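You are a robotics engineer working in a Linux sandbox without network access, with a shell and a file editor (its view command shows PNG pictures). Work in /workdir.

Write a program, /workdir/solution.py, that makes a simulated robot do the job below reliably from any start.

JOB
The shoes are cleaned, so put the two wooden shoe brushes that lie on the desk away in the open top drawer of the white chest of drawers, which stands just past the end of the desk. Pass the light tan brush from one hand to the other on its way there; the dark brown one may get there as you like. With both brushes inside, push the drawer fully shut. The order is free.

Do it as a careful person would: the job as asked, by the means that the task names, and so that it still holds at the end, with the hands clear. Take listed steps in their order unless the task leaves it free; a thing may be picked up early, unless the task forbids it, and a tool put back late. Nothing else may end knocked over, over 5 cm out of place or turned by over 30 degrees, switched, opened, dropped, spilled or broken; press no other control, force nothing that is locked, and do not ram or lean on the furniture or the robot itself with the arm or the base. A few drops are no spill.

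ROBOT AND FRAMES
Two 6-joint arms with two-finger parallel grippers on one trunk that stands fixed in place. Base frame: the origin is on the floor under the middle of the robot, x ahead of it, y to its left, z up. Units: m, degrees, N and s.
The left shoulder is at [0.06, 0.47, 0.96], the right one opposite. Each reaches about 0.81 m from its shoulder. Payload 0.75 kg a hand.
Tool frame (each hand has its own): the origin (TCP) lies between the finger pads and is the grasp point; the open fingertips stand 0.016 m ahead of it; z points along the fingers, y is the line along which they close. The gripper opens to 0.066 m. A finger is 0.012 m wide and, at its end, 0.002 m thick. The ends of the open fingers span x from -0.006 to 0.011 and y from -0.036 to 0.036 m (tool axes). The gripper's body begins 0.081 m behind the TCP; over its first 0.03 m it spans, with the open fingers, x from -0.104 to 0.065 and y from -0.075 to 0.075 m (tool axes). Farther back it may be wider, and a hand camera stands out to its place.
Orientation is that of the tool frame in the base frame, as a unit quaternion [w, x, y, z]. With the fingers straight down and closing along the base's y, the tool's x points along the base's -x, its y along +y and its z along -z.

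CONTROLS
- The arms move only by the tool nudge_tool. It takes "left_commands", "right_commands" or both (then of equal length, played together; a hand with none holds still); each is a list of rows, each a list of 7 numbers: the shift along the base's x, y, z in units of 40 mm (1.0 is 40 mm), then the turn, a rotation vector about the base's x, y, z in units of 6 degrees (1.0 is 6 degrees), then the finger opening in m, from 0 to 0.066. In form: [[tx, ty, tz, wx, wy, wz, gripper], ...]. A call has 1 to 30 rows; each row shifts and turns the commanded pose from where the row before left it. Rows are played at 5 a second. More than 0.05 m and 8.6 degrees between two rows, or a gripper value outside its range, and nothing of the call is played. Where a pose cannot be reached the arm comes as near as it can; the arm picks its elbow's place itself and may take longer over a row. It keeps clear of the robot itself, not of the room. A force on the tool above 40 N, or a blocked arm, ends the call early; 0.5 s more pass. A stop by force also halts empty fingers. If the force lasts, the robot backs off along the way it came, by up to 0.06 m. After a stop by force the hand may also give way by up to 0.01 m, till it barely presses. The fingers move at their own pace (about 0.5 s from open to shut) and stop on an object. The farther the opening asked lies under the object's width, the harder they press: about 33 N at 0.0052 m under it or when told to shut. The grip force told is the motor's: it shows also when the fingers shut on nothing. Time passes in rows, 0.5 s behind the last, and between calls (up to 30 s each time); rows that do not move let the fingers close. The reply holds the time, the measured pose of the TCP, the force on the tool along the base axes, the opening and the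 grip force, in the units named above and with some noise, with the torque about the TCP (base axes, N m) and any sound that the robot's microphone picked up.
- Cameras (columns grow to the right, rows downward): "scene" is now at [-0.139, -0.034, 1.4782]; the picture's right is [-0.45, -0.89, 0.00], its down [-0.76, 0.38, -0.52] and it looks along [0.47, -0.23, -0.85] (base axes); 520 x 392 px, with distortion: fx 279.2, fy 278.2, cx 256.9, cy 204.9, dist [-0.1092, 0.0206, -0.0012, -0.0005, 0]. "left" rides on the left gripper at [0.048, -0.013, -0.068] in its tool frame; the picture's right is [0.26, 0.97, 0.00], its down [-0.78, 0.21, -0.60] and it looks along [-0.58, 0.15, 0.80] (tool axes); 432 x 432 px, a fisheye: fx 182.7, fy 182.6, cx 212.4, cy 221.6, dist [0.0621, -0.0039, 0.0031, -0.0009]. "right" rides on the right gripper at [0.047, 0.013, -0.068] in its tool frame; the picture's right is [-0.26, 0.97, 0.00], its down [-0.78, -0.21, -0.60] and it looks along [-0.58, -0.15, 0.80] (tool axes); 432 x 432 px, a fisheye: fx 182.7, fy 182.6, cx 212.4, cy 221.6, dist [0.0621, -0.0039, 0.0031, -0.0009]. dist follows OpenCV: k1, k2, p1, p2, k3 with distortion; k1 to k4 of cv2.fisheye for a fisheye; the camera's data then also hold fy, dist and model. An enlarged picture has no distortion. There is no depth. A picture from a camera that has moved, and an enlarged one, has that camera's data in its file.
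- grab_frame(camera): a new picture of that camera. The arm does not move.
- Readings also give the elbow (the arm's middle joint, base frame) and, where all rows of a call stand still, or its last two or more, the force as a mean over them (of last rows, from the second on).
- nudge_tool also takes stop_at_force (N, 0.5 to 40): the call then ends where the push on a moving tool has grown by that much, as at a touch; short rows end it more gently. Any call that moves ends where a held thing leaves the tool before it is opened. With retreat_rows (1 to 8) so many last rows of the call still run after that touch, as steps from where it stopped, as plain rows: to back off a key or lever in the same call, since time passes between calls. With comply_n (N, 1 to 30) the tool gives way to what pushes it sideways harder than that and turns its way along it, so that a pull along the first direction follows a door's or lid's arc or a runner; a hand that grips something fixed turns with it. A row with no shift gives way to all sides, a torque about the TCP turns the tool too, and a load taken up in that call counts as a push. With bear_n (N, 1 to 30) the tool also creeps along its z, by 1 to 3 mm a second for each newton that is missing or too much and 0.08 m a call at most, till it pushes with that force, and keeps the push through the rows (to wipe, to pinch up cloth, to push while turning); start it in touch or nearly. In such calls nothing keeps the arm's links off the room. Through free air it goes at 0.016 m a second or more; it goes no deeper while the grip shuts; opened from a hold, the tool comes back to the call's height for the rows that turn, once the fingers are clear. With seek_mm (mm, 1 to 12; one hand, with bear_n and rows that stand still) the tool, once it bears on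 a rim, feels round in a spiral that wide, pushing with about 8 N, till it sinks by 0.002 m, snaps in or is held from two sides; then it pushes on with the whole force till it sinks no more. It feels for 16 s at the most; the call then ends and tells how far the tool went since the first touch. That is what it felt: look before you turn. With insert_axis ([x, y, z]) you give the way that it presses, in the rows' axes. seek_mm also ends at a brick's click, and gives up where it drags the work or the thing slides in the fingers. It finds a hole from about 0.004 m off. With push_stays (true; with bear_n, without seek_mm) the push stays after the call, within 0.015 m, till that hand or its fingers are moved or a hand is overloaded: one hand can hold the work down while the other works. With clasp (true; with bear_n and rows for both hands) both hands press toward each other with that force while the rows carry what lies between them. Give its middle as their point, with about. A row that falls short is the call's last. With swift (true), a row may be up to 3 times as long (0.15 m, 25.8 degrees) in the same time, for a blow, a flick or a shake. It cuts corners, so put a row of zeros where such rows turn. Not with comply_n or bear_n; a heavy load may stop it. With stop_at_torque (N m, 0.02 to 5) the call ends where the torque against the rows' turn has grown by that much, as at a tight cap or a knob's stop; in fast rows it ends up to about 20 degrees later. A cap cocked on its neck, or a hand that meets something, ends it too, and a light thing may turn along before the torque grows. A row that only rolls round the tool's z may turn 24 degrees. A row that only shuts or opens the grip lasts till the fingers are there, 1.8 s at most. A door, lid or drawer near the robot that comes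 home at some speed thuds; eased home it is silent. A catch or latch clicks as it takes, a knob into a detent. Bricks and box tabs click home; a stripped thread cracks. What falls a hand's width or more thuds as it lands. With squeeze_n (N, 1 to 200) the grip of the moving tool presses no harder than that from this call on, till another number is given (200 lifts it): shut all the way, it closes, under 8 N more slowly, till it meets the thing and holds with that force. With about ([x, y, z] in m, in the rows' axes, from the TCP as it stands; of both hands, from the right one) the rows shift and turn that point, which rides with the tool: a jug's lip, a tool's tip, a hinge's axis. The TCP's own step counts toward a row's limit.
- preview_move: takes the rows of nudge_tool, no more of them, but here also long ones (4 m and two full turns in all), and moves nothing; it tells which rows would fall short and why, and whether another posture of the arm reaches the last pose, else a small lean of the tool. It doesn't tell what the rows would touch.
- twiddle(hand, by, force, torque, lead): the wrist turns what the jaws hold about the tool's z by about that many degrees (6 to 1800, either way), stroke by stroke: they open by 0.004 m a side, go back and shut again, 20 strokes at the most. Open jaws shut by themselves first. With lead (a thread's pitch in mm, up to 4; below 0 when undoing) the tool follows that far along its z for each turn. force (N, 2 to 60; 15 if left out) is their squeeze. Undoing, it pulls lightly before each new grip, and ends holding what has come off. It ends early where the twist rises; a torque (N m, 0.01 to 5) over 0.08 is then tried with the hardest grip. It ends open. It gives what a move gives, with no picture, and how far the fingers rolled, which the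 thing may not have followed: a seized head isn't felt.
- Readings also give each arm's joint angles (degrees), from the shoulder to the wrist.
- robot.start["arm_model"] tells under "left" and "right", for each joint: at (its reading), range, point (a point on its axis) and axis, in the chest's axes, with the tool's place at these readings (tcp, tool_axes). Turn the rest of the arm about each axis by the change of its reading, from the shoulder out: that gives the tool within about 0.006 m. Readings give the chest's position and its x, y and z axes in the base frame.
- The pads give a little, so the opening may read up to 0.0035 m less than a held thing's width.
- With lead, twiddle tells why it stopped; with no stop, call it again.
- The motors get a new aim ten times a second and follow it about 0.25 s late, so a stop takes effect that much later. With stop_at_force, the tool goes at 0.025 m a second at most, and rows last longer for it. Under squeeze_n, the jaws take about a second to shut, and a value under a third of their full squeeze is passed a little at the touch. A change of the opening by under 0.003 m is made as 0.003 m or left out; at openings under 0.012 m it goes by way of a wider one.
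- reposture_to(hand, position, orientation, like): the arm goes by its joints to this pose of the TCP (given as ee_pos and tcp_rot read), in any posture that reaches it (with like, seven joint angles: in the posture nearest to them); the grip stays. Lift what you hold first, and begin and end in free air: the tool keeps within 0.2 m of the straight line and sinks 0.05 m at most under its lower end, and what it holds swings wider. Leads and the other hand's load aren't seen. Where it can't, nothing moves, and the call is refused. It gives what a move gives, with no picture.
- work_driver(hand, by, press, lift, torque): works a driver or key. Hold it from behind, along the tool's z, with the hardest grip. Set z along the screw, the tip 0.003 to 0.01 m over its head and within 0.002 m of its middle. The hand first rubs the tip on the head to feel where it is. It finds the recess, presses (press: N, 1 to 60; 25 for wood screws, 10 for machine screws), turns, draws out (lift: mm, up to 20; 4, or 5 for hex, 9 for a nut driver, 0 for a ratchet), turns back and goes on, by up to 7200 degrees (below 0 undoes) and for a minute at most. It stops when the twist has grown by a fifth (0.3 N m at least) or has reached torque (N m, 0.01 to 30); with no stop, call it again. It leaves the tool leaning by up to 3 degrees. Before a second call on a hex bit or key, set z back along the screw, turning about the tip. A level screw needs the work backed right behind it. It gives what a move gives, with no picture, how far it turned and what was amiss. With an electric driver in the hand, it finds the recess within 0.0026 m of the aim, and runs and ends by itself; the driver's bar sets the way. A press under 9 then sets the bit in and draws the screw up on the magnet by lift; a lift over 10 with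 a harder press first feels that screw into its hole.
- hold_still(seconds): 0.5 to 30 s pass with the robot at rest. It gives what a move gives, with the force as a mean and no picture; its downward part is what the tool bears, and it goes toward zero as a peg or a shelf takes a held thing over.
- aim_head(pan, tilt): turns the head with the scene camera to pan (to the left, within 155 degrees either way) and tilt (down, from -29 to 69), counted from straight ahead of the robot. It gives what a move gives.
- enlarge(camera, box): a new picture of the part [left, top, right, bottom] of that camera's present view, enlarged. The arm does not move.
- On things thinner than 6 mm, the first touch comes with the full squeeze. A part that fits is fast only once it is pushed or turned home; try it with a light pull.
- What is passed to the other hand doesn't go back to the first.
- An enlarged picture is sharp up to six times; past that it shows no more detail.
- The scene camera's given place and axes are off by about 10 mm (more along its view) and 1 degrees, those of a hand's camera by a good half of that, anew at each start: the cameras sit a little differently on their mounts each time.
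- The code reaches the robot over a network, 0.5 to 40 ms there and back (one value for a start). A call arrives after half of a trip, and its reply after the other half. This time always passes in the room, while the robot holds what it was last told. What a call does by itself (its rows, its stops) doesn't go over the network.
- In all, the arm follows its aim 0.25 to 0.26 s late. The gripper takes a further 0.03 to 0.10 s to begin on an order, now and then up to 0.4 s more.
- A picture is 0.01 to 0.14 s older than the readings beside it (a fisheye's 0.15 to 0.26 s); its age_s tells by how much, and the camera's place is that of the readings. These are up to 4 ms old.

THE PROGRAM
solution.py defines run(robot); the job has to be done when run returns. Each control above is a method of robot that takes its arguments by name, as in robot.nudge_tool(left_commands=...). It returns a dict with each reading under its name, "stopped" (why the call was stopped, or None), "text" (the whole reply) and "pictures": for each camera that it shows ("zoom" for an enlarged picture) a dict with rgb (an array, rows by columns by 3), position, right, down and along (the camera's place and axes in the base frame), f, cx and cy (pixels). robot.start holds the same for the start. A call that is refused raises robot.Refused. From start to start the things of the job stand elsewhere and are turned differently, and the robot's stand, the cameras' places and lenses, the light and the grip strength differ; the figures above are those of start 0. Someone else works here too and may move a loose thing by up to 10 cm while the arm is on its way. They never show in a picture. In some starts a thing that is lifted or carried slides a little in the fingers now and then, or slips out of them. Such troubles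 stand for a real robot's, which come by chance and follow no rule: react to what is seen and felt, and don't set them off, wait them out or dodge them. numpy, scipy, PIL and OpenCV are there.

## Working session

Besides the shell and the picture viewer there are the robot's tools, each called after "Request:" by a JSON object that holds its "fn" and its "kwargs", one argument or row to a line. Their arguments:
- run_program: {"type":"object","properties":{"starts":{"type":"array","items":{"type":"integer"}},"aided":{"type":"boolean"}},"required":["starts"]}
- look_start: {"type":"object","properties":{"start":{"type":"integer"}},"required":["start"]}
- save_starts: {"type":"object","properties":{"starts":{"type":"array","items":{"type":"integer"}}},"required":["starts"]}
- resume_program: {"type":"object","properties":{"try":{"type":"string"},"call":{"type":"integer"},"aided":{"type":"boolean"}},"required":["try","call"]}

Start 0 reads:
time_s: 0.0
left_ee_pos: [0.2889, -0.0287, 1.0071]
left_tcp_rot: [-0.003, 0.0, 1.0, 0.007]
left_contact_force: [1.0, -1.2, 0.9]
left_ft_torque: [0.06, 0.03, -0.02]
left_opening: 0.066
left_grasp_force: 0.1
left_joint angles: [65.4, 50.7, 0.0, 19.2, 0.0, 111.0, 65.3]
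left_elbow: [0.1729, 0.2249, 1.1041]
right_ee_pos: [0.3423, -0.4402, 1.0522]
right_tcp_rot: [-0.004, -0.001, 1.0, 0.0]
right_contact_force: [-0.4, -0.7, 0.6]
right_ft_torque: [0.0, -0.03, 0.02]
right_opening: 0.066
right_grasp_force: 0.1
right_joint angles: [6.0, -13.9, 0.0, 106.5, 0.0, 87.9, 5.9]
right_elbow: [0.0461, -0.471, 1.2661]
chest position: [0.0001, 0.0002, 0.9601]
chest axes: [[1.0, 0.0, 0.0], [0.0, 1.0, 0.0], [0.0, 0.0, 1.0]]
head pan, tilt: [-26.5, 58.6]
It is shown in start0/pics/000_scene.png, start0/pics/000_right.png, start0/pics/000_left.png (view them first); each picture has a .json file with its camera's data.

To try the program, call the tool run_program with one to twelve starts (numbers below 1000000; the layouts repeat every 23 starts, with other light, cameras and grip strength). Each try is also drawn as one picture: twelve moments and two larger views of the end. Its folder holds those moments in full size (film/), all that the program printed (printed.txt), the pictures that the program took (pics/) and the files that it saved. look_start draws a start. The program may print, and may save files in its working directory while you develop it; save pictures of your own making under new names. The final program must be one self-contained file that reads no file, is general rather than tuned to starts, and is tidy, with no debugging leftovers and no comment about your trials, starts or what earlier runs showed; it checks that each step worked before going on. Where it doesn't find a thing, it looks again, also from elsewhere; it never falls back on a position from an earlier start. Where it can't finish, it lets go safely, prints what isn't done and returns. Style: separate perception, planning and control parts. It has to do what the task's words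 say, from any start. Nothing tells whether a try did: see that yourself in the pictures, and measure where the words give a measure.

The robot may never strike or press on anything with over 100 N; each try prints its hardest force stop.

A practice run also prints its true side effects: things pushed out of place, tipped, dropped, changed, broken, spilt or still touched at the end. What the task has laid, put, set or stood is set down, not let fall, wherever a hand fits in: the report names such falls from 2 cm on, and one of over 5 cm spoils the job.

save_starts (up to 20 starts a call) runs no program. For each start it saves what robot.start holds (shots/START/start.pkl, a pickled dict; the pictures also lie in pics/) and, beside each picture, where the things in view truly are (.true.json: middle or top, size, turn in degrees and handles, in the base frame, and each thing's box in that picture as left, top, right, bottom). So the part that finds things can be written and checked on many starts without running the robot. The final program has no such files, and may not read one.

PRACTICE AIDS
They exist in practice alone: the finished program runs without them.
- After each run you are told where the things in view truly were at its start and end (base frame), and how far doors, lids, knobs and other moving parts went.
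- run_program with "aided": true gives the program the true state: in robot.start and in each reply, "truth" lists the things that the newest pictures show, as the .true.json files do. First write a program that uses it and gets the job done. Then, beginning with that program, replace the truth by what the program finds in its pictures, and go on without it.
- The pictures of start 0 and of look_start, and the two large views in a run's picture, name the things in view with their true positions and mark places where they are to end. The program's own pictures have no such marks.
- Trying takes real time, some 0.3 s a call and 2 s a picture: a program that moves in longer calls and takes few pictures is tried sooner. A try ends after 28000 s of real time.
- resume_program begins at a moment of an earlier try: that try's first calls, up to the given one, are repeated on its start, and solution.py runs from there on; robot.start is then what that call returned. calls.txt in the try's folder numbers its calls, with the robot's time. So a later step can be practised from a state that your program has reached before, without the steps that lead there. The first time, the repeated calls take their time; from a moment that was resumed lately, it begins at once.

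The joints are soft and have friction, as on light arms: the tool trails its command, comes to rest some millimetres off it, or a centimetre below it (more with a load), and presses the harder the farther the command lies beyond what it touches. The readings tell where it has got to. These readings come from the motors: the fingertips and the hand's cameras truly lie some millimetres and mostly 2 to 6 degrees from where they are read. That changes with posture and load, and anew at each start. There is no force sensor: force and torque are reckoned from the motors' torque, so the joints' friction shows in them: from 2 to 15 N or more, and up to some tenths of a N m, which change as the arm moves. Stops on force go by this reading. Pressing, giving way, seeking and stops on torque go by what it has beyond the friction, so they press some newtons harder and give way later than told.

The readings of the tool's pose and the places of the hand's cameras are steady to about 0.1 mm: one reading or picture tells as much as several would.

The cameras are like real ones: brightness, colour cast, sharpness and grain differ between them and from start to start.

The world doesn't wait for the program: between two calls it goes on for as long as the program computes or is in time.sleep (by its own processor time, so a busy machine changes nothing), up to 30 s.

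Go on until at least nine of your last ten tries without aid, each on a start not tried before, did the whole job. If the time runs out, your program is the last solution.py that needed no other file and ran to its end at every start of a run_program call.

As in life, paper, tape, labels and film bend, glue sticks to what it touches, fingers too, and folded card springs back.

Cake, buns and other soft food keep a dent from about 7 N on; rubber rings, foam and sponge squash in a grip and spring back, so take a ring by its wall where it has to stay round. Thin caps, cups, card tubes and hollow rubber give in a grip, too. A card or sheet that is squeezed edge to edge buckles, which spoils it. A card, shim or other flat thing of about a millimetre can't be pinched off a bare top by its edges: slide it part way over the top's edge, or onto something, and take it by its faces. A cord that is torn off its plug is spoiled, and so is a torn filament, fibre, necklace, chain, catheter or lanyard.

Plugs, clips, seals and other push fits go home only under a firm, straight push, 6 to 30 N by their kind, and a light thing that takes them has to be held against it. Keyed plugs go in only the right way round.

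```bash
cd /workdir; ls -laR . | head -50; cat start0/pics/*.json; nproc; free -g; python3 -c "import cv2, numpy, scipy; print(cv2.__version__, numpy.__version__, scipy.__version__)"; pip list 2>/dev/null
```

```text
.:
total 16
drwxr-xr-x  4 agent agent 4096 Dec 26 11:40 .
drwxr-xr-x 22 root  root  4096 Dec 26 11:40 ..
drwxr-xr-x  2 agent agent 4096 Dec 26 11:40 pics
drwxr-xr-x  3 agent agent 4096 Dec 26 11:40 start0

./pics:
total 8
drwxr-xr-x 2 agent agent 4096 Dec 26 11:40 .
drwxr-xr-x 4 agent agent 4096 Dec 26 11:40 ..

./start0:
total 12
drwxr-xr-x 3 agent agent 4096 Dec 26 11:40 .
drwxr-xr-x 4 agent agent 4096 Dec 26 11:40 ..
drwxr-xr-x 2 agent agent 4096 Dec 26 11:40 pics

./start0/pics:
total 804
drwxr-xr-x 2 agent agent   4096 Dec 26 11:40 .
drwxr-xr-x 3 agent agent   4096 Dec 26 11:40 ..
-rw-r--r-- 1 agent agent    272 Jan  1  1970 000_left.json
-rw-r--r-- 1 agent agent 246463 Jan  1  1970 000_left.png
-rw-r--r-- 1 agent agent    278 Jan  1  1970 000_right.json
-rw-r--r-- 1 agent agent 268118 Jan  1  1970 000_right.png
-rw-r--r-- 1 agent agent    279 Jan  1  1970 000_scene.json
-rw-r--r-- 1 agent agent 278686 Jan  1  1970 000_scene.png
{"position": [0.2421, -0.0419, 1.0746], "right": [-0.2543, 0.967, 0.0163], "down": [0.7799, 0.1952, 0.5948], "along": [0.572, 0.164, -0.8037], "f": 182.7, "cx": 212.4, "cy": 221.6, "fy": 182.6, "dist": [0.0621, -0.0039, 0.0031, -0.0009], "model": "fisheye", "age_s": 0.25}{"position": [0.2948, -0.4285, 1.1204], "right": [0.2558, 0.9667, -0.0013], "down": [0.7806, -0.2059, 0.5901], "along": [0.5702, -0.1519, -0.8074], "f": 182.7, "cx": 212.4, "cy": 221.6, "fy": 182.6, "dist": [0.0621, -0.0039, 0.0031, -0.0009], "model": "fisheye", "age_s": 0.216}{"position": [-0.139, -0.034, 1.4782], "right": [-0.4469, -0.8946, 0.0], "down": [-0.7638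, 0.3816, -0.5205], "along": [0.4657, -0.2327, -0.8538], "f": 279.2, "cx": 256.9, "cy": 204.9, "fy": 278.2, "dist": [-0.1092, 0.0206, -0.0012, -0.0005, 0], "model": "radial", "age_s": 0.017}2
               total        used        free      shared  buff/cache   available
Mem:               3           0           3           0           0           3
Swap:              0           0           0
4.12.0 2.3.5 1.16.1
```

View /workdir/start0/pics/000_scene.png

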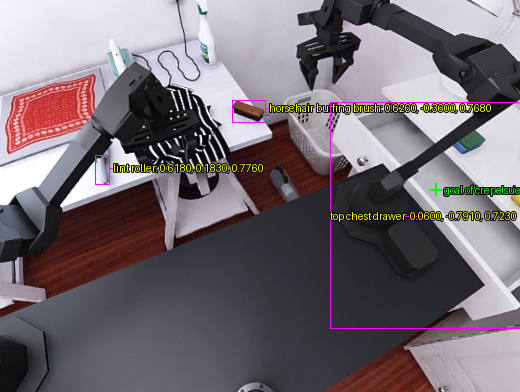

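View /workdir/start0/pics/000_right.png

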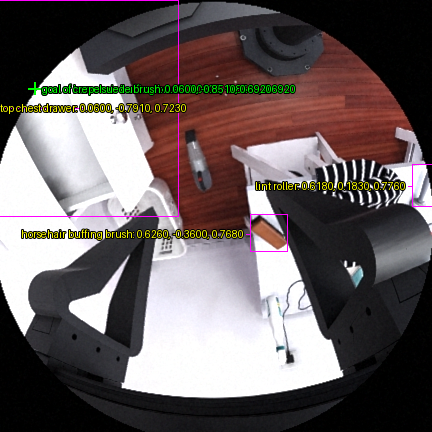

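View /workdir/start0/pics/000_left.png

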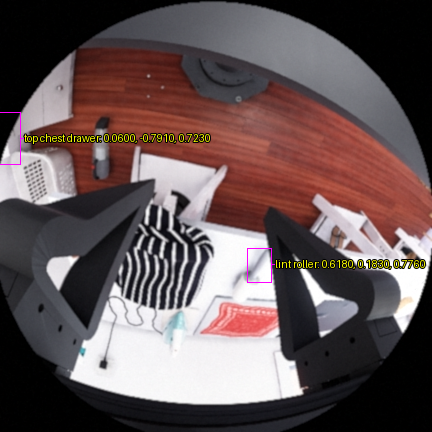

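Request:
{"fn": "save_starts", "kwargs": {
  "starts": [0,1,2,3,4,5,6,7,8,9,10,11,12,13,14,15,16,17,18,19]
}}

```text
shots/0: start.pkl, pics/000_scene.true.json, pics/000_right.true.json, pics/000_left.true.json
shots/1: start.pkl, pics/000_scene.true.json, pics/000_right.true.json, pics/000_left.true.json
shots/2: start.pkl, pics/000_scene.true.json, pics/000_right.true.json, pics/000_left.true.json
shots/3: start.pkl, pics/000_scene.true.json, pics/000_right.true.json, pics/000_left.true.json
shots/4: start.pkl, pics/000_scene.true.json, pics/000_right.true.json, pics/000_left.true.json
shots/5: start.pkl, pics/000_scene.true.json, pics/000_right.true.json, pics/000_left.true.json
shots/6: start.pkl, pics/000_scene.true.json, pics/000_right.true.json, pics/000_left.true.json
shots/7: start.pkl, pics/000_scene.true.json, pics/000_right.true.json, pics/000_left.true.json
shots/8: start.pkl, pics/000_scene.true.json, pics/000_right.true.json, pics/000_left.true.json
shots/9: start.pkl, pics/000_scene.true.json, pics/000_right.true.json, pics/000_left.true.json
shots/10: start.pkl, pics/000_scene.true.json, pics/000_right.true.json, pics/000_left.true.json
shots/11: start.pkl, pics/000_scene.true.json, pics/000_right.true.json, pics/000_left.true.json
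shots/12: start.pkl, pics/000_scene.true.json, pics/000_right.true.json, pics/000_left.true.json
shots/13: start.pkl, pics/000_scene.true.json, pics/000_right.true.json, pics/000_left.true.json
shots/14: start.pkl, pics/000_scene.true.json, pics/000_right.true.json, pics/000_left.true.json
shots/15: start.pkl, pics/000_scene.true.json, pics/000_right.true.json, pics/000_left.true.json
shots/16: start.pkl, pics/000_scene.true.json, pics/000_right.true.json, pics/000_left.true.json
shots/17: start.pkl, pics/000_scene.true.json, pics/000_right.true.json, pics/000_left.true.json
shots/18: start.pkl, pics/000_scene.true.json, pics/000_right.true.json, pics/000_left.true.json
shots/19: start.pkl, pics/000_scene.true.json, pics/000_right.true.json, pics/000_left.true.json
```

Request:
{"fn": "look_start", "kwargs": {
  "start": 1
}}

```text
time_s: 0.0
left_ee_pos: [0.2898, -0.0234, 1.0105]
left_tcp_rot: [0.0, 0.0, 1.0, 0.002]
left_contact_force: [1.0, -2.2, 1.4]
left_ft_torque: [0.01, 0.0, 0.0]
left_opening: 0.066
left_grasp_force: 0.1
left_joint angles: [65.0, 46.0, 0.0, 27.5, 0.0, 106.7, 65.0]
left_elbow: [0.1689, 0.2369, 1.1251]
right_ee_pos: [0.3113, -0.4748, 1.132]
right_tcp_rot: [-0.003, 0.0, 1.0, -0.001]
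right_contact_force: [-1.0, -0.1, -0.2]
right_ft_torque: [-0.02, -0.05, 0.02]
right_opening: 0.066
right_grasp_force: 0.0
right_joint angles: [-1.0, -18.6, 0.0, 95.5, -0.1, 103.5, -1.0]
right_elbow: [0.0211, -0.4691, 1.2629]
chest position: [-0.0001, 0.0001, 0.9601]
chest axes: [[1.0, 0.0, 0.0], [0.0, 1.0, 0.0], [0.0, 0.0, 1.0]]
head pan, tilt: [-22.0, 58.1]
pictures: runs/002_start1/pics/000_scene.png, runs/002_start1/pics/000_right.png, runs/002_start1/pics/000_left.png
```

Request:
{"fn": "save_starts", "kwargs": {
  "starts": [20,21,22,23,24,25,26,27,28,29,30,31,32,33,34,35,36,37,38,39]
}}

```text
shots/20: start.pkl, pics/000_scene.true.json, pics/000_right.true.json, pics/000_left.true.json
shots/21: start.pkl, pics/000_scene.true.json, pics/000_right.true.json, pics/000_left.true.json
shots/22: start.pkl, pics/000_scene.true.json, pics/000_right.true.json, pics/000_left.true.json
shots/23: start.pkl, pics/000_scene.true.json, pics/000_right.true.json, pics/000_left.true.json
shots/24: start.pkl, pics/000_scene.true.json, pics/000_right.true.json, pics/000_left.true.json
shots/25: start.pkl, pics/000_scene.true.json, pics/000_right.true.json, pics/000_left.true.json
shots/26: start.pkl, pics/000_scene.true.json, pics/000_right.true.json, pics/000_left.true.json
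shots/27: start.pkl, pics/000_scene.true.json, pics/000_right.true.json, pics/000_left.true.json
shots/28: start.pkl, pics/000_scene.true.json, pics/000_right.true.json, pics/000_left.true.json
shots/29: start.pkl, pics/000_scene.true.json, pics/000_right.true.json, pics/000_left.true.json
shots/30: start.pkl, pics/000_scene.true.json, pics/000_right.true.json, pics/000_left.true.json
shots/31: start.pkl, pics/000_scene.true.json, pics/000_right.true.json, pics/000_left.true.json
shots/32: start.pkl, pics/000_scene.true.json, pics/000_right.true.json, pics/000_left.true.json
shots/33: start.pkl, pics/000_scene.true.json, pics/000_right.true.json, pics/000_left.true.json
shots/34: start.pkl, pics/000_scene.true.json, pics/000_right.true.json, pics/000_left.true.json
shots/35: start.pkl, pics/000_scene.true.json, pics/000_right.true.json, pics/000_left.true.json
shots/36: start.pkl, pics/000_scene.true.json, pics/000_right.true.json, pics/000_left.true.json
shots/37: start.pkl, pics/000_scene.true.json, pics/000_right.true.json, pics/000_left.true.json
shots/38: start.pkl, pics/000_scene.true.json, pics/000_right.true.json, pics/000_left.true.json
shots/39: start.pkl, pics/000_scene.true.json, pics/000_right.true.json, pics/000_left.true.json
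```

```bash
cd /workdir; cat shots/0/pics/000_scene.true.json; echo; cat shots/1/pics/000_scene.true.json; echo; python3 -c "
import pickle
d=pickle.load(open('shots/0/start.pkl','rb'))
for k,v in d.items():
    if k=='pictures':
        for c,p in v.items(): print(c,{a:(b.shape if a=='rgb' else b) for a,b in p.items()})
    else: print(k,':',v)
"
```

```text
{"time_s": 0.0, "things": [{"name": "horsehair buffing brush", "centre": [0.626, -0.36, 0.768], "size": [0.12, 0.04, 0.036], "yaw": -144.0, "tilt": 0, "foot_top_z": [0.75, 0.786], "box": [232, 100, 265, 122]}, {"name": "top chest drawer inside", "top": [0.06, -0.851, 0.692], "size": [0.687, 0.354], "yaw": 180.0}, {"name": "top chest drawer", "centre": [0.06, -0.791, 0.723], "handles": [[0.261, -0.62, 0.742], [-0.141, -0.62, 0.742]], "moves": "slides", "axis": [0.0, 1.0, 0.0], "now": 0.2, "shut_open": [0.0, 0.343], "box": [330, 102, 536, 328]}, {"name": "lint roller", "centre": [0.618, 0.183, 0.776], "size": [0.221, 0.032, 0.032], "yaw": 0.0, "tilt": 8, "foot_top_z": [0.758, 0.794], "handles": [[0.56, 0.183, 0.776]], "box": [95, 155, 109, 184]}]}
{"time_s": 0.0, "things": [{"name": "horsehair buffing brush", "centre": [0.691, -0.339, 0.768], "size": [0.12, 0.04, 0.036], "yaw": 134.0, "tilt": 0, "foot_top_z": [0.75, 0.786], "box": [240, 95, 261, 121]}, {"name": "top chest drawer inside", "top": [0.11, -0.851, 0.692], "size": [0.687, 0.354], "yaw": 180.0}, {"name": "crepe suede brush", "centre": [0.587, 0.586, 0.766], "size": [0.11, 0.034, 0.033], "yaw": -68.0, "tilt": 0, "foot_top_z": [0.75, 0.783]}, {"name": "top chest drawer", "centre": [0.11, -0.791, 0.723], "handles": [[0.311, -0.62, 0.742], [-0.091, -0.62, 0.742]], "moves": "slides", "axis": [0.0, 1.0, 0.0], "now": 0.2, "shut_open": [0.0, 0.343], "box": [334, 104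, 533, 316]}]}
stopped : None
text : time_s: 0.0
left_ee_pos: [0.2889, -0.0287, 1.0071]
left_tcp_rot: [-0.003, 0.0, 1.0, 0.007]
left_contact_force: [1.0, -1.2, 0.9]
left_ft_torque: [0.06, 0.03, -0.02]
left_opening: 0.066
left_grasp_force: 0.1
left_joint angles: [65.4, 50.7, 0.0, 19.2, 0.0, 111.0, 65.3]
left_elbow: [0.1729, 0.2249, 1.1041]
right_ee_pos: [0.3423, -0.4402, 1.0522]
right_tcp_rot: [-0.004, -0.001, 1.0, 0.0]
right_contact_force: [-0.4, -0.7, 0.6]
right_ft_torque: [0.0, -0.03, 0.02]
right_opening: 0.066
right_grasp_force: 0.1
right_joint angles: [6.0, -13.9, 0.0, 106.5, 0.0, 87.9, 5.9]
right_elbow: [0.0461, -0.471, 1.2661]
chest position: [0.0001, 0.0002, 0.9601]
chest axes: [[1.0, 0.0, 0.0], [0.0, 1.0, 0.0], [0.0, 0.0, 1.0]]
head pan, tilt: [-26.5, 58.6]
time_s : 0.0
left_ee_pos : [0.2889, -0.0287, 1.0071]
left_tcp_rot : [-0.003, 0.0, 1.0, 0.007]
left_contact_force : [1.0, -1.2, 0.9]
left_ft_torque : [0.06, 0.03, -0.02]
left_opening : 0.066
left_grasp_force : 0.1
left_joint angles : [65.4, 50.7, 0.0, 19.2, 0.0, 111.0, 65.3]
left_elbow : [0.1729, 0.2249, 1.1041]
right_ee_pos : [0.3423, -0.4402, 1.0522]
right_tcp_rot : [-0.004, -0.001, 1.0, 0.0]
right_contact_force : [-0.4, -0.7, 0.6]
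right_ft_torque : [0.0, -0.03, 0.02]
right_opening : 0.066
right_grasp_force : 0.1
right_joint angles : [6.0, -13.9, 0.0, 106.5, 0.0, 87.9, 5.9]
right_elbow : [0.0461, -0.471, 1.2661]
chest position : [0.0001, 0.0002, 0.9601]
chest axes : [[1.0, 0.0, 0.0], [0.0, 1.0, 0.0], [0.0, 0.0, 1.0]]
head pan, tilt : [-26.5, 58.6]
scene {'position': array([-0.139 , -0.034 ,  1.4782]), 'right': array([-0.4469, -0.8946,  0.    ]), 'down': array([-0.7638,  0.3816, -0.5205]), 'along': array([ 0.4657, -0.2327, -0.8538]), 'f': 279.2, 'cx': 256.9, 'cy': 204.9, 'fy': 278.2, 'dist': array([-0.1092,  0.0206, -0.0012, -0.0005,  0.    ]), 'model': 'radial', 'age_s': 0.017, 'rgb': (392, 520, 3)}
right {'position': array([ 0.2948, -0.4285,  1.1204]), 'right': array([ 0.2558,  0.9667, -0.0013]), 'down': array([ 0.7806, -0.2059,  0.5901]), 'along': array([ 0.5702, -0.1519, -0.8074]), 'f': 182.7, 'cx': 212.4, 'cy': 221.6, 'fy': 182.6, 'dist': array([ 0.0621, -0.0039,  0.0031, -0.0009]), 'model': 'fisheye', 'age_s': 0.216, 'rgb': (432, 432, 3)}
left {'position': array([ 0.2421, -0.0419,  1.0746]), 'right': array([-0.2543,  0.967 ,  0.0163]), 'down': array([0.7799, 0.1952, 0.5948]), 'along': array([ 0.572 ,  0.164 , -0.8037]), 'f': 182.7, 'cx': 212.4, 'cy': 221.6, 'fy': 182.6, 'dist': array([ 0.0621, -0.0039,  0.0031, -0.0009]), 'model': 'fisheye', 'age_s': 0.25, 'rgb': (432, 432, 3)}
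arm_model : {'left': {'at': [65.35, 50.73, 0.0, 19.17, 0.0, 110.99, 65.29], 'range': [[-175.0, 175.0], [-104.0, 70.0], [0.0, 0.0], [2.0, 178.0], [-175.0, 175.0], [-105.0, 126.0], [-175.0, 175.0]], 'point': [[0.06, 0.47, -0.048], [0.06, 0.47, 0.0], [0.06, 0.47, 0.0], [0.1726, 0.2247, 0.1438], [0.2509, 0.054, 0.2125], [0.2901, -0.0314, 0.2469], [0.2894, -0.0299, 0.1422]], 'axis': [[0.0, 0.0, -1.0], [0.9089, 0.417, 0.0], [0.0, 0.0, 0.0], [0.9089, 0.417, 0.0], [-0.3916, 0.8535, -0.3437], [0.9089, 0.4171, 0.0], [0.0065, -0.0141, 0.9999]], 'slides': [False, False, False, False, False, False, False], 'tcp': [0.2889, -0.0286, 0.0472], 'tool_axes': [[-1.0, 0.0003, 0.0057], [0.0004, 0.9999, 0.0141], [-0.0057, 0.0141, -0.9999]]}, 'right': {'at': [5.98, -13.89, 0.0, 106.47, 0.04, 87.91, 5.85], 'range': [[-175.0, 175.0], [-104.0, 70.0], [0.0, 0.0], [2.0, 178.0], [-175.0, 175.0], [-105.0, 126.0], [-175.0, 175.0]], 'point': [[0.06, -0.47, -0.0481], [0.06, -0.47, 0.0], [0.06, -0.47, 0.0], [0.0459, -0.4715, 0.3055], [0.2446, -0.4507, 0.2965], [0.3439, -0.4403, 0.292], [0.343, -0.4403, 0.1873]], 'axis': [[0.0, 0.0, 1.0], [-0.1042, 0.9946, 0.0], [0.0, 0.0, 0.0], [-0.1042, 0.9946, 0.0], [0.9936, 0.1041, -0.045], [-0.1041, 0.9946, 0.0008], [-0.0086, -0.0001, -1.0]], 'slides': [False, False, False, False, False, False, False], 'tcp': [0.3423, -0.4403, 0.0923], 'tool_axes': [[-1.0, -0.0014, 0.0078], [-0.0014, 1.0, -0.0001], [-0.0078, -0.0001, -1.0]]}}
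```

View /workdir/runs/002_start1/pics/000_scene.png

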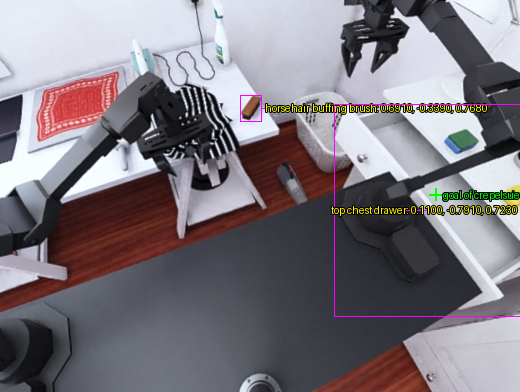

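```bash
cd /workdir; cat > tab.py <<'E'
import json,pickle,numpy as np
for s in range(40):
    th={}
    for c in ['scene','left','right']:
        for t in json.load(open(f'shots/{s}/pics/000_{c}.true.json'))['things']:
            th[t['name']]=t
    d=pickle.load(open(f'shots/{s}/start.pkl','rb'))
    o=f'{s:2d} '
    for n in ['horsehair buffing brush','crepe suede brush']:
        t=th.get(n)
        o+= f"{t['centre']} {t['yaw']:.0f} {t['size']} | " if t else '--- | '
    t=th.get('top chest drawer'); ti=th.get('top chest drawer inside')
    o+=f"{t['centre']} now {t['now']} ax {t['axis']} in {ti['top']} {ti['yaw']}" if t and ti else ''
    print(o, [k for k in th if k not in ['horsehair buffing brush','crepe suede brush','top chest drawer','top chest drawer inside']])
    print('     ',d['left_ee_pos'],d['right_ee_pos'],d['head pan, tilt'],d['pictures']['scene']['position'], d['pictures']['scene']['f'],d['chest position'])
E
python3 tab.py
```

```text
 0 [0.626, -0.36, 0.768] -144 [0.12, 0.04, 0.036] | --- | [0.06, -0.791, 0.723] now 0.2 ax [0.0, 1.0, 0.0] in [0.06, -0.851, 0.692] 180.0 ['lint roller']
      [0.2889, -0.0287, 1.0071] [0.3423, -0.4402, 1.0522] [-26.5, 58.6] [-0.139  -0.034   1.4782] 279.2 [0.0001, 0.0002, 0.9601]
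 1 [0.691, -0.339, 0.768] 134 [0.12, 0.04, 0.036] | [0.587, 0.586, 0.766] -68 [0.11, 0.034, 0.033] | [0.11, -0.791, 0.723] now 0.2 ax [0.0, 1.0, 0.0] in [0.11, -0.851, 0.692] 180.0 []
      [0.2898, -0.0234, 1.0105] [0.3113, -0.4748, 1.132] [-22.0, 58.1] [-0.1359 -0.0287  1.4789] 265.7 [-0.0001, 0.0001, 0.9601]
 2 [0.49, -0.375, 0.768] -77 [0.12, 0.04, 0.036] | [0.659, 0.386, 0.766] -61 [0.11, 0.034, 0.033] | [0.01, -0.841, 0.723] now 0.2 ax [0.0, 1.0, 0.0] in [0.01, -0.901, 0.692] 180.0 ['lint roller', 'high-necked striped top', 'lint roller drum']
      [0.2889, -0.0236, 1.0066] [0.35, -0.383, 1.0909] [-26.5, 35.6] [-0.1175 -0.0446  1.5141] 269.3 [0.0001, -0.0, 0.9598]
 3 [0.62, -0.309, 0.768] 143 [0.12, 0.04, 0.036] | [0.596, 0.445, 0.766] -144 [0.11, 0.034, 0.033] | [0.06, -0.791, 0.723] now 0.2 ax [0.0, 1.0, 0.0] in [0.06, -0.851, 0.692] 180.0 ['lint roller']
      [0.3961, 0.4701, 1.064] [0.322, -0.4344, 1.0683] [-27.2, 59.2] [-0.1401 -0.0345  1.4775] 306.1 [0.0, -0.0001, 0.9602]
 4 [0.714, -0.345, 0.768] -30 [0.12, 0.04, 0.036] | [0.731, 0.541, 0.766] -133 [0.11, 0.034, 0.033] | [0.11, -0.791, 0.723] now 0.2 ax [0.0, 1.0, 0.0] in [0.11, -0.851, 0.692] 180.0 []
      [0.2898, -0.0105, 1.0375] [0.3616, -0.4023, 1.0395] [-23.7, 55.3] [-0.1335 -0.0322  1.4827] 239.1 [-0.0, -0.0002, 0.96]
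 5 [0.638, -0.338, 0.768] 94 [0.12, 0.04, 0.036] | [0.696, 0.476, 0.766] 145 [0.11, 0.034, 0.033] | [0.06, -0.791, 0.723] now 0.2 ax [0.0, 1.0, 0.0] in [0.06, -0.851, 0.692] 180.0 ['lint roller']
      [0.3953, 0.4702, 1.036] [0.3475, -0.445, 1.13] [-27.3, 59.1] [-0.14   -0.0346  1.4777] 274.3 [0.0002, 0.0, 0.96]
 6 [0.566, -0.424, 0.768] -4 [0.12, 0.04, 0.036] | [0.587, 0.513, 0.766] 139 [0.11, 0.034, 0.033] | [0.01, -0.841, 0.723] now 0.2 ax [0.0, 1.0, 0.0] in [0.01, -0.901, 0.692] 180.0 ['lint roller']
      [0.3961, 0.4707, 1.0369] [0.3798, -0.4601, 1.0776] [-21.7, 51.9] [-0.1285 -0.0313  1.4877] 263.4 [-0.0001, -0.0002, 0.96]
 7 [0.563, -0.373, 0.768] 9 [0.12, 0.04, 0.036] | [0.547, 0.433, 0.766] 94 [0.11, 0.034, 0.033] | [0.06, -0.791, 0.723] now 0.2 ax [0.0, 1.0, 0.0] in [0.06, -0.851, 0.692] 180.0 ['lint roller']
      [0.3956, 0.47, 1.0366] [0.2454, -0.3814, 1.1225] [-27.5, 53.4] [-0.1336 -0.0382  1.4855] 286.4 [-0.0001, -0.0001, 0.96]
 8 [0.704, -0.312, 0.768] -140 [0.12, 0.04, 0.036] | [0.756, 0.565, 0.766] 170 [0.11, 0.034, 0.033] | [0.16, -0.791, 0.723] now 0.2 ax [0.0, 1.0, 0.0] in [0.16, -0.851, 0.692] 180.0 []
      [0.2894, -0.009, 1.0075] [0.3401, -0.4635, 1.0533] [-22.8, 56.3] [-0.1341 -0.0306  1.4814] 251.6 [0.0, -0.0001, 0.9599]
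 9 [0.561, -0.355, 0.768] 74 [0.12, 0.04, 0.036] | [0.669, 0.561, 0.766] -179 [0.11, 0.034, 0.033] | [0.06, -0.791, 0.723] now 0.2 ax [0.0, 1.0, 0.0] in [0.06, -0.851, 0.692] 180.0 []
      [0.2906, -0.0082, 1.0424] [0.3599, -0.409, 1.0738] [-24.5, 62.2] [-0.1422 -0.0296  1.4737] 254.4 [0.0, 0.0002, 0.9599]
10 [0.689, -0.329, 0.768] 176 [0.12, 0.04, 0.036] | [0.654, 0.53, 0.766] -102 [0.11, 0.034, 0.033] | [0.16, -0.791, 0.723] now 0.2 ax [0.0, 1.0, 0.0] in [0.16, -0.851, 0.692] 180.0 []
      [0.3956, 0.4698, 1.0364] [0.2739, -0.4109, 1.0841] [-21.4, 58.3] [-0.1358 -0.0279  1.4787] 299.0 [0.0001, -0.0001, 0.96]
11 [0.69, -0.332, 0.768] 169 [0.12, 0.04, 0.036] | [0.602, 0.586, 0.766] 2 [0.11, 0.034, 0.033] | [0.06, -0.791, 0.723] now 0.2 ax [0.0, 1.0, 0.0] in [0.06, -0.851, 0.692] 180.0 ['lint roller']
      [0.3958, 0.4699, 1.0363] [0.3913, -0.4481, 1.1253] [-23.0, 59.7] [-0.1383 -0.0291  1.4768] 276.5 [-0.0, -0.0002, 0.9599]
12 [0.735, -0.35, 0.768] -102 [0.12, 0.04, 0.036] | [0.59, 0.586, 0.766] -90 [0.11, 0.034, 0.033] | [0.11, -0.791, 0.723] now 0.2 ax [0.0, 1.0, 0.0] in [0.11, -0.851, 0.692] 180.0 []
      [0.2897, -0.0028, 1.0071] [0.3105, -0.3349, 1.1081] [-22.0, 56.5] [-0.1338 -0.0296  1.4812] 239.1 [0.0001, -0.0001, 0.9599]
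13 [0.671, -0.416, 0.768] 159 [0.12, 0.04, 0.036] | [0.592, 0.434, 0.766] 1 [0.11, 0.034, 0.033] | [0.11, -0.841, 0.723] now 0.2 ax [0.0, 1.0, 0.0] in [0.11, -0.901, 0.692] 180.0 []
      [0.396, 0.4709, 1.0523] [0.3261, -0.3564, 1.0568] [-26.4, 58.2] [-0.1382 -0.034   1.4789] 294.9 [-0.0, 0.0001, 0.9601]
14 [0.687, -0.411, 0.768] 40 [0.12, 0.04, 0.036] | [0.724, 0.346, 0.766] 58 [0.11, 0.034, 0.033] | [0.11, -0.891, 0.723] now 0.2 ax [0.0, 1.0, 0.0] in [0.11, -0.951, 0.692] 180.0 ['lint roller']
      [0.2903, -0.0048, 1.0474] [0.2493, -0.3695, 1.0675] [-27.5, 30.6] [-0.1155 -0.0476  1.5231] 256.6 [-0.0001, -0.0001, 0.9599]
15 [0.688, -0.348, 0.768] 109 [0.12, 0.04, 0.036] | [0.609, 0.51, 0.766] 131 [0.11, 0.034, 0.033] | [0.06, -0.791, 0.723] now 0.2 ax [0.0, 1.0, 0.0] in [0.06, -0.851, 0.692] 180.0 ['lint roller']
      [0.3956, 0.4695, 1.0362] [0.274, -0.418, 1.1043] [-26.9, 52.2] [-0.1319 -0.0381  1.4873] 283.8 [-0.0001, 0.0002, 0.9601]
16 [0.579, -0.345, 0.768] 7 [0.12, 0.04, 0.036] | [0.601, 0.547, 0.766] -88 [0.11, 0.034, 0.033] | [0.06, -0.791, 0.723] now 0.2 ax [0.0, 1.0, 0.0] in [0.06, -0.851, 0.692] 180.0 ['lint roller']
      [0.396, 0.4707, 1.037] [0.3032, -0.4363, 1.1081] [-22.5, 62.6] [-0.1418 -0.027   1.4732] 280.8 [0.0001, -0.0001, 0.9601]
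17 [0.614, -0.351, 0.768] -70 [0.12, 0.04, 0.036] | [0.698, 0.391, 0.766] -51 [0.11, 0.034, 0.033] | [0.06, -0.791, 0.723] now 0.2 ax [0.0, 1.0, 0.0] in [0.06, -0.851, 0.692] 180.0 ['lint roller']
      [0.2897, -0.0128, 1.0271] [0.3344, -0.4395, 1.0859] [-30.2, 62.1] [-0.1454 -0.0358  1.4738] 306.2 [0.0001, 0.0, 0.9601]
18 [0.613, -0.31, 0.768] 46 [0.12, 0.04, 0.036] | [0.617, 0.418, 0.766] 77 [0.11, 0.034, 0.033] | [0.06, -0.791, 0.723] now 0.2 ax [0.0, 1.0, 0.0] in [0.06, -0.851, 0.692] 180.0 ['lint roller', 'high-necked striped top']
      [0.2894, -0.0181, 1.0074] [0.2817, -0.3864, 1.1033] [-28.0, 64.9] [-0.1477 -0.0316  1.4704] 256.4 [-0.0, -0.0002, 0.9599]
19 [0.729, -0.409, 0.768] 160 [0.12, 0.04, 0.036] | [0.742, 0.513, 0.766] -74 [0.11, 0.034, 0.033] | [0.11, -0.841, 0.723] now 0.2 ax [0.0, 1.0, 0.0] in [0.11, -0.901, 0.692] 180.0 ['lint roller']
      [0.289, -0.0246, 1.0064] [0.2648, -0.3822, 1.0735] [-26.3, 55.9] [-0.1356 -0.0352  1.482 ] 284.6 [-0.0001, 0.0001, 0.96]
20 [0.668, -0.33, 0.768] 67 [0.12, 0.04, 0.036] | [0.661, 0.464, 0.766] 90 [0.11, 0.034, 0.033] | [0.06, -0.791, 0.723] now 0.2 ax [0.0, 1.0, 0.0] in [0.06, -0.851, 0.692] 180.0 ['lint roller']
      [0.2895, -0.0202, 1.0071] [0.3763, -0.4114, 1.113] [-29.5, 58.6] [-0.1407 -0.0375  1.4783] 258.4 [-0.0001, -0.0001, 0.96]
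21 [0.638, -0.352, 0.768] 57 [0.12, 0.04, 0.036] | [0.538, 0.594, 0.766] 90 [0.11, 0.034, 0.033] | [0.06, -0.791, 0.723] now 0.2 ax [0.0, 1.0, 0.0] in [0.06, -0.851, 0.692] 180.0 ['lint roller']
      [0.2897, -0.0104, 1.0382] [0.323, -0.4499, 1.0501] [-20.7, 59.2] [-0.1365 -0.0266  1.4775] 283.8 [0.0001, -0.0001, 0.96]
22 [0.702, -0.351, 0.768] 11 [0.12, 0.04, 0.036] | [0.656, 0.504, 0.766] -46 [0.11, 0.034, 0.033] | [0.06, -0.791, 0.723] now 0.2 ax [0.0, 1.0, 0.0] in [0.06, -0.851, 0.692] 180.0 ['lint roller']
      [0.2898, -0.0057, 1.0074] [0.2725, -0.3489, 1.1082] [-24.5, 61.1] [-0.1409 -0.0302  1.4751] 252.3 [0.0, -0.0, 0.9602]
23 [0.626, -0.36, 0.768] -144 [0.12, 0.04, 0.036] | [0.53, 0.473, 0.766] 102 [0.11, 0.034, 0.033] | [0.06, -0.791, 0.723] now 0.2 ax [0.0, 1.0, 0.0] in [0.06, -0.851, 0.692] 180.0 ['lint roller']
      [0.3957, 0.4694, 1.0368] [0.3107, -0.4675, 1.039] [-27.5, 62.8] [-0.1446 -0.0324  1.4729] 284.6 [0.0001, -0.0001, 0.96]
24 [0.691, -0.339, 0.768] 134 [0.12, 0.04, 0.036] | [0.587, 0.586, 0.766] -68 [0.11, 0.034, 0.033] | [0.11, -0.791, 0.723] now 0.2 ax [0.0, 1.0, 0.0] in [0.11, -0.851, 0.692] 180.0 []
      [0.3957, 0.4708, 1.0369] [0.3077, -0.3435, 1.0794] [-22.1, 55.1] [-0.1323 -0.0303  1.4831] 282.2 [-0.0001, 0.0, 0.9599]
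25 [0.49, -0.375, 0.768] -77 [0.12, 0.04, 0.036] | [0.659, 0.386, 0.766] -61 [0.11, 0.034, 0.033] | [0.01, -0.841, 0.723] now 0.2 ax [0.0, 1.0, 0.0] in [0.01, -0.901, 0.692] 180.0 ['lint roller', 'high-necked striped top', 'lint roller drum']
      [0.2885, -0.0306, 1.0067] [0.3519, -0.4498, 1.0493] [-28.7, 53.6] [-0.1346 -0.0397  1.4853] 267.4 [-0.0001, 0.0, 0.96]
26 [0.62, -0.309, 0.768] 143 [0.12, 0.04, 0.036] | [0.596, 0.445, 0.766] -144 [0.11, 0.034, 0.033] | [0.06, -0.791, 0.723] now 0.2 ax [0.0, 1.0, 0.0] in [0.06, -0.851, 0.692] 180.0 ['lint roller']
      [0.396, 0.47, 1.0367] [0.3237, -0.4622, 1.1021] [-29.2, 52.5] [-0.1339 -0.0408  1.4867] 294.0 [-0.0, 0.0001, 0.9601]
27 [0.714, -0.345, 0.768] -30 [0.12, 0.04, 0.036] | [0.731, 0.541, 0.766] -133 [0.11, 0.034, 0.033] | [0.11, -0.791, 0.723] now 0.2 ax [0.0, 1.0, 0.0] in [0.11, -0.851, 0.692] 180.0 []
      [0.2888, -0.0269, 1.0072] [0.276, -0.3539, 1.1184] [-23.4, 56.3] [-0.1344 -0.0314  1.4814] 295.1 [0.0, 0.0003, 0.9601]
28 [0.638, -0.338, 0.768] 94 [0.12, 0.04, 0.036] | [0.696, 0.476, 0.766] 145 [0.11, 0.034, 0.033] | [0.06, -0.791, 0.723] now 0.2 ax [0.0, 1.0, 0.0] in [0.06, -0.851, 0.692] 180.0 ['lint roller']
      [0.2884, -0.0276, 1.0063] [0.3765, -0.4163, 1.0985] [-27.3, 63.4] [-0.1454 -0.0318  1.4722] 237.6 [-0.0001, 0.0001, 0.96]
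29 [0.566, -0.424, 0.768] -4 [0.12, 0.04, 0.036] | [0.587, 0.513, 0.766] 139 [0.11, 0.034, 0.033] | [0.01, -0.841, 0.723] now 0.2 ax [0.0, 1.0, 0.0] in [0.01, -0.901, 0.692] 180.0 []
      [0.3962, 0.4705, 1.0477] [0.2858, -0.4436, 1.0514] [-23.1, 57.7] [-0.136  -0.0304  1.4794] 279.6 [0.0, 0.0, 0.9599]
30 [0.563, -0.373, 0.768] 9 [0.12, 0.04, 0.036] | [0.547, 0.433, 0.766] 94 [0.11, 0.034, 0.033] | [0.06, -0.791, 0.723] now 0.2 ax [0.0, 1.0, 0.0] in [0.06, -0.851, 0.692] 180.0 ['lint roller']
      [0.3956, 0.4698, 1.0367] [0.3189, -0.4179, 1.0769] [-27.4, 60.3] [-0.1415 -0.0341  1.4761] 301.2 [-0.0, -0.0001, 0.96]
31 [0.704, -0.312, 0.768] -140 [0.12, 0.04, 0.036] | [0.756, 0.565, 0.766] 170 [0.11, 0.034, 0.033] | [0.16, -0.791, 0.723] now 0.2 ax [0.0, 1.0, 0.0] in [0.16, -0.851, 0.692] 180.0 []
      [0.2885, -0.0309, 1.0108] [0.3416, -0.4685, 1.1028] [-20.1, 59.5] [-0.1367 -0.0258  1.4771] 238.6 [0.0, -0.0001, 0.96]
32 [0.561, -0.355, 0.768] 74 [0.12, 0.04, 0.036] | [0.669, 0.561, 0.766] -179 [0.11, 0.034, 0.033] | [0.06, -0.791, 0.723] now 0.2 ax [0.0, 1.0, 0.0] in [0.06, -0.851, 0.692] 180.0 ['lint roller']
      [0.2902, -0.0027, 1.0068] [0.3518, -0.4123, 1.0896] [-27.1, 51.6] [-0.1314 -0.0386  1.4881] 267.0 [-0.0, -0.0, 0.96]
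33 [0.689, -0.329, 0.768] 176 [0.12, 0.04, 0.036] | [0.654, 0.53, 0.766] -102 [0.11, 0.034, 0.033] | [0.16, -0.791, 0.723] now 0.2 ax [0.0, 1.0, 0.0] in [0.16, -0.851, 0.692] 180.0 []
      [0.3957, 0.4696, 1.0364] [0.2848, -0.3551, 1.0876] [-23.7, 52.5] [-0.1303 -0.0337  1.4868] 288.3 [0.0, 0.0001, 0.9599]
34 [0.69, -0.332, 0.768] 169 [0.12, 0.04, 0.036] | [0.602, 0.586, 0.766] 2 [0.11, 0.034, 0.033] | [0.06, -0.791, 0.723] now 0.2 ax [0.0, 1.0, 0.0] in [0.06, -0.851, 0.692] 180.0 ['lint roller', 'high-necked striped top']
      [0.2893, -0.0132, 1.0068] [0.2757, -0.4307, 1.1013] [-25.6, 56.7] [-0.1361 -0.034   1.4809] 265.8 [-0.0, -0.0, 0.9601]
35 [0.735, -0.35, 0.768] -102 [0.12, 0.04, 0.036] | --- | [0.11, -0.791, 0.723] now 0.2 ax [0.0, 1.0, 0.0] in [0.11, -0.851, 0.692] 180.0 []
      [0.2898, 0.0, 1.0076] [0.3825, -0.4428, 1.07] [-21.4, 58.8] [-0.1364 -0.0277  1.4781] 280.0 [0.0001, 0.0001, 0.9599]
36 [0.671, -0.416, 0.768] 159 [0.12, 0.04, 0.036] | [0.592, 0.434, 0.766] 1 [0.11, 0.034, 0.033] | [0.11, -0.841, 0.723] now 0.2 ax [0.0, 1.0, 0.0] in [0.11, -0.901, 0.692] 180.0 ['lint roller']
      [0.2876, -0.0307, 1.0068] [0.3618, -0.4731, 1.0904] [-28.3, 56.0] [-0.1371 -0.0376  1.4818] 298.6 [0.0001, -0.0, 0.9601]
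37 [0.687, -0.411, 0.768] 40 [0.12, 0.04, 0.036] | [0.724, 0.346, 0.766] 58 [0.11, 0.034, 0.033] | [0.11, -0.891, 0.723] now 0.2 ax [0.0, 1.0, 0.0] in [0.11, -0.951, 0.692] 180.0 ['lint roller']
      [0.2881, -0.03, 1.0072] [0.3435, -0.4936, 1.1363] [-25.7, 35.1] [-0.1166 -0.0435  1.515 ] 289.8 [0.0002, -0.0, 0.96]
38 [0.688, -0.348, 0.768] 109 [0.12, 0.04, 0.036] | [0.609, 0.51, 0.766] 131 [0.11, 0.034, 0.033] | [0.06, -0.791, 0.723] now 0.2 ax [0.0, 1.0, 0.0] in [0.06, -0.851, 0.692] 180.0 ['lint roller']
      [0.2884, -0.0304, 1.007] [0.2685, -0.4006, 1.0785] [-27.1, 51.6] [-0.1315 -0.0387  1.4881] 282.2 [-0.0001, 0.0, 0.96]
39 [0.579, -0.345, 0.768] 7 [0.12, 0.04, 0.036] | [0.601, 0.547, 0.766] -88 [0.11, 0.034, 0.033] | [0.06, -0.791, 0.723] now 0.2 ax [0.0, 1.0, 0.0] in [0.06, -0.851, 0.692] 180.0 []
      [0.2904, -0.0003, 1.0577] [0.3047, -0.3295, 1.0417] [-24.9, 58.6] [-0.138  -0.032   1.4783] 271.3 [-0.0001, -0.0, 0.9601]
```

```bash
cd /workdir; cat > mont.py <<'E'
import sys,cv2,numpy as np
def mont(files,cols,out,scale=1.0):
    ims=[cv2.imread(f) if isinstance(f,str) else f for f in files]
    h=max(i.shape[0] for i in ims); w=max(i.shape[1] for i in ims)
    rows=(len(ims)+cols-1)//cols
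    M=np.zeros((rows*h,cols*w,3),np.uint8)
    for k,i in enumerate(ims):
        M[(k//cols)*h:(k//cols)*h+i.shape[0],(k%cols)*w:(k%cols)*w+i.shape[1]]=i
    if scale!=1: M=cv2.resize(M,None,fx=scale,fy=scale,interpolation=cv2.INTER_AREA if scale<1 else cv2.INTER_CUBIC)
    cv2.imwrite(out,M)
if __name__=='__main__':
    mont(sys.argv[4:],int(sys.argv[1]),sys.argv[3],float(sys.argv[2]))
E
mkdir -p v; python3 mont.py 3 1 v/a.png shots/{2,3,5,6,8,10,13,14,19}/pics/000_scene.png; python3 mont.py 4 1 v/b.png shots/{3,5,6,7}/pics/000_left.png  shots/{3,5,6,7}/pics/000_right.png
```

```text
(no output)
```

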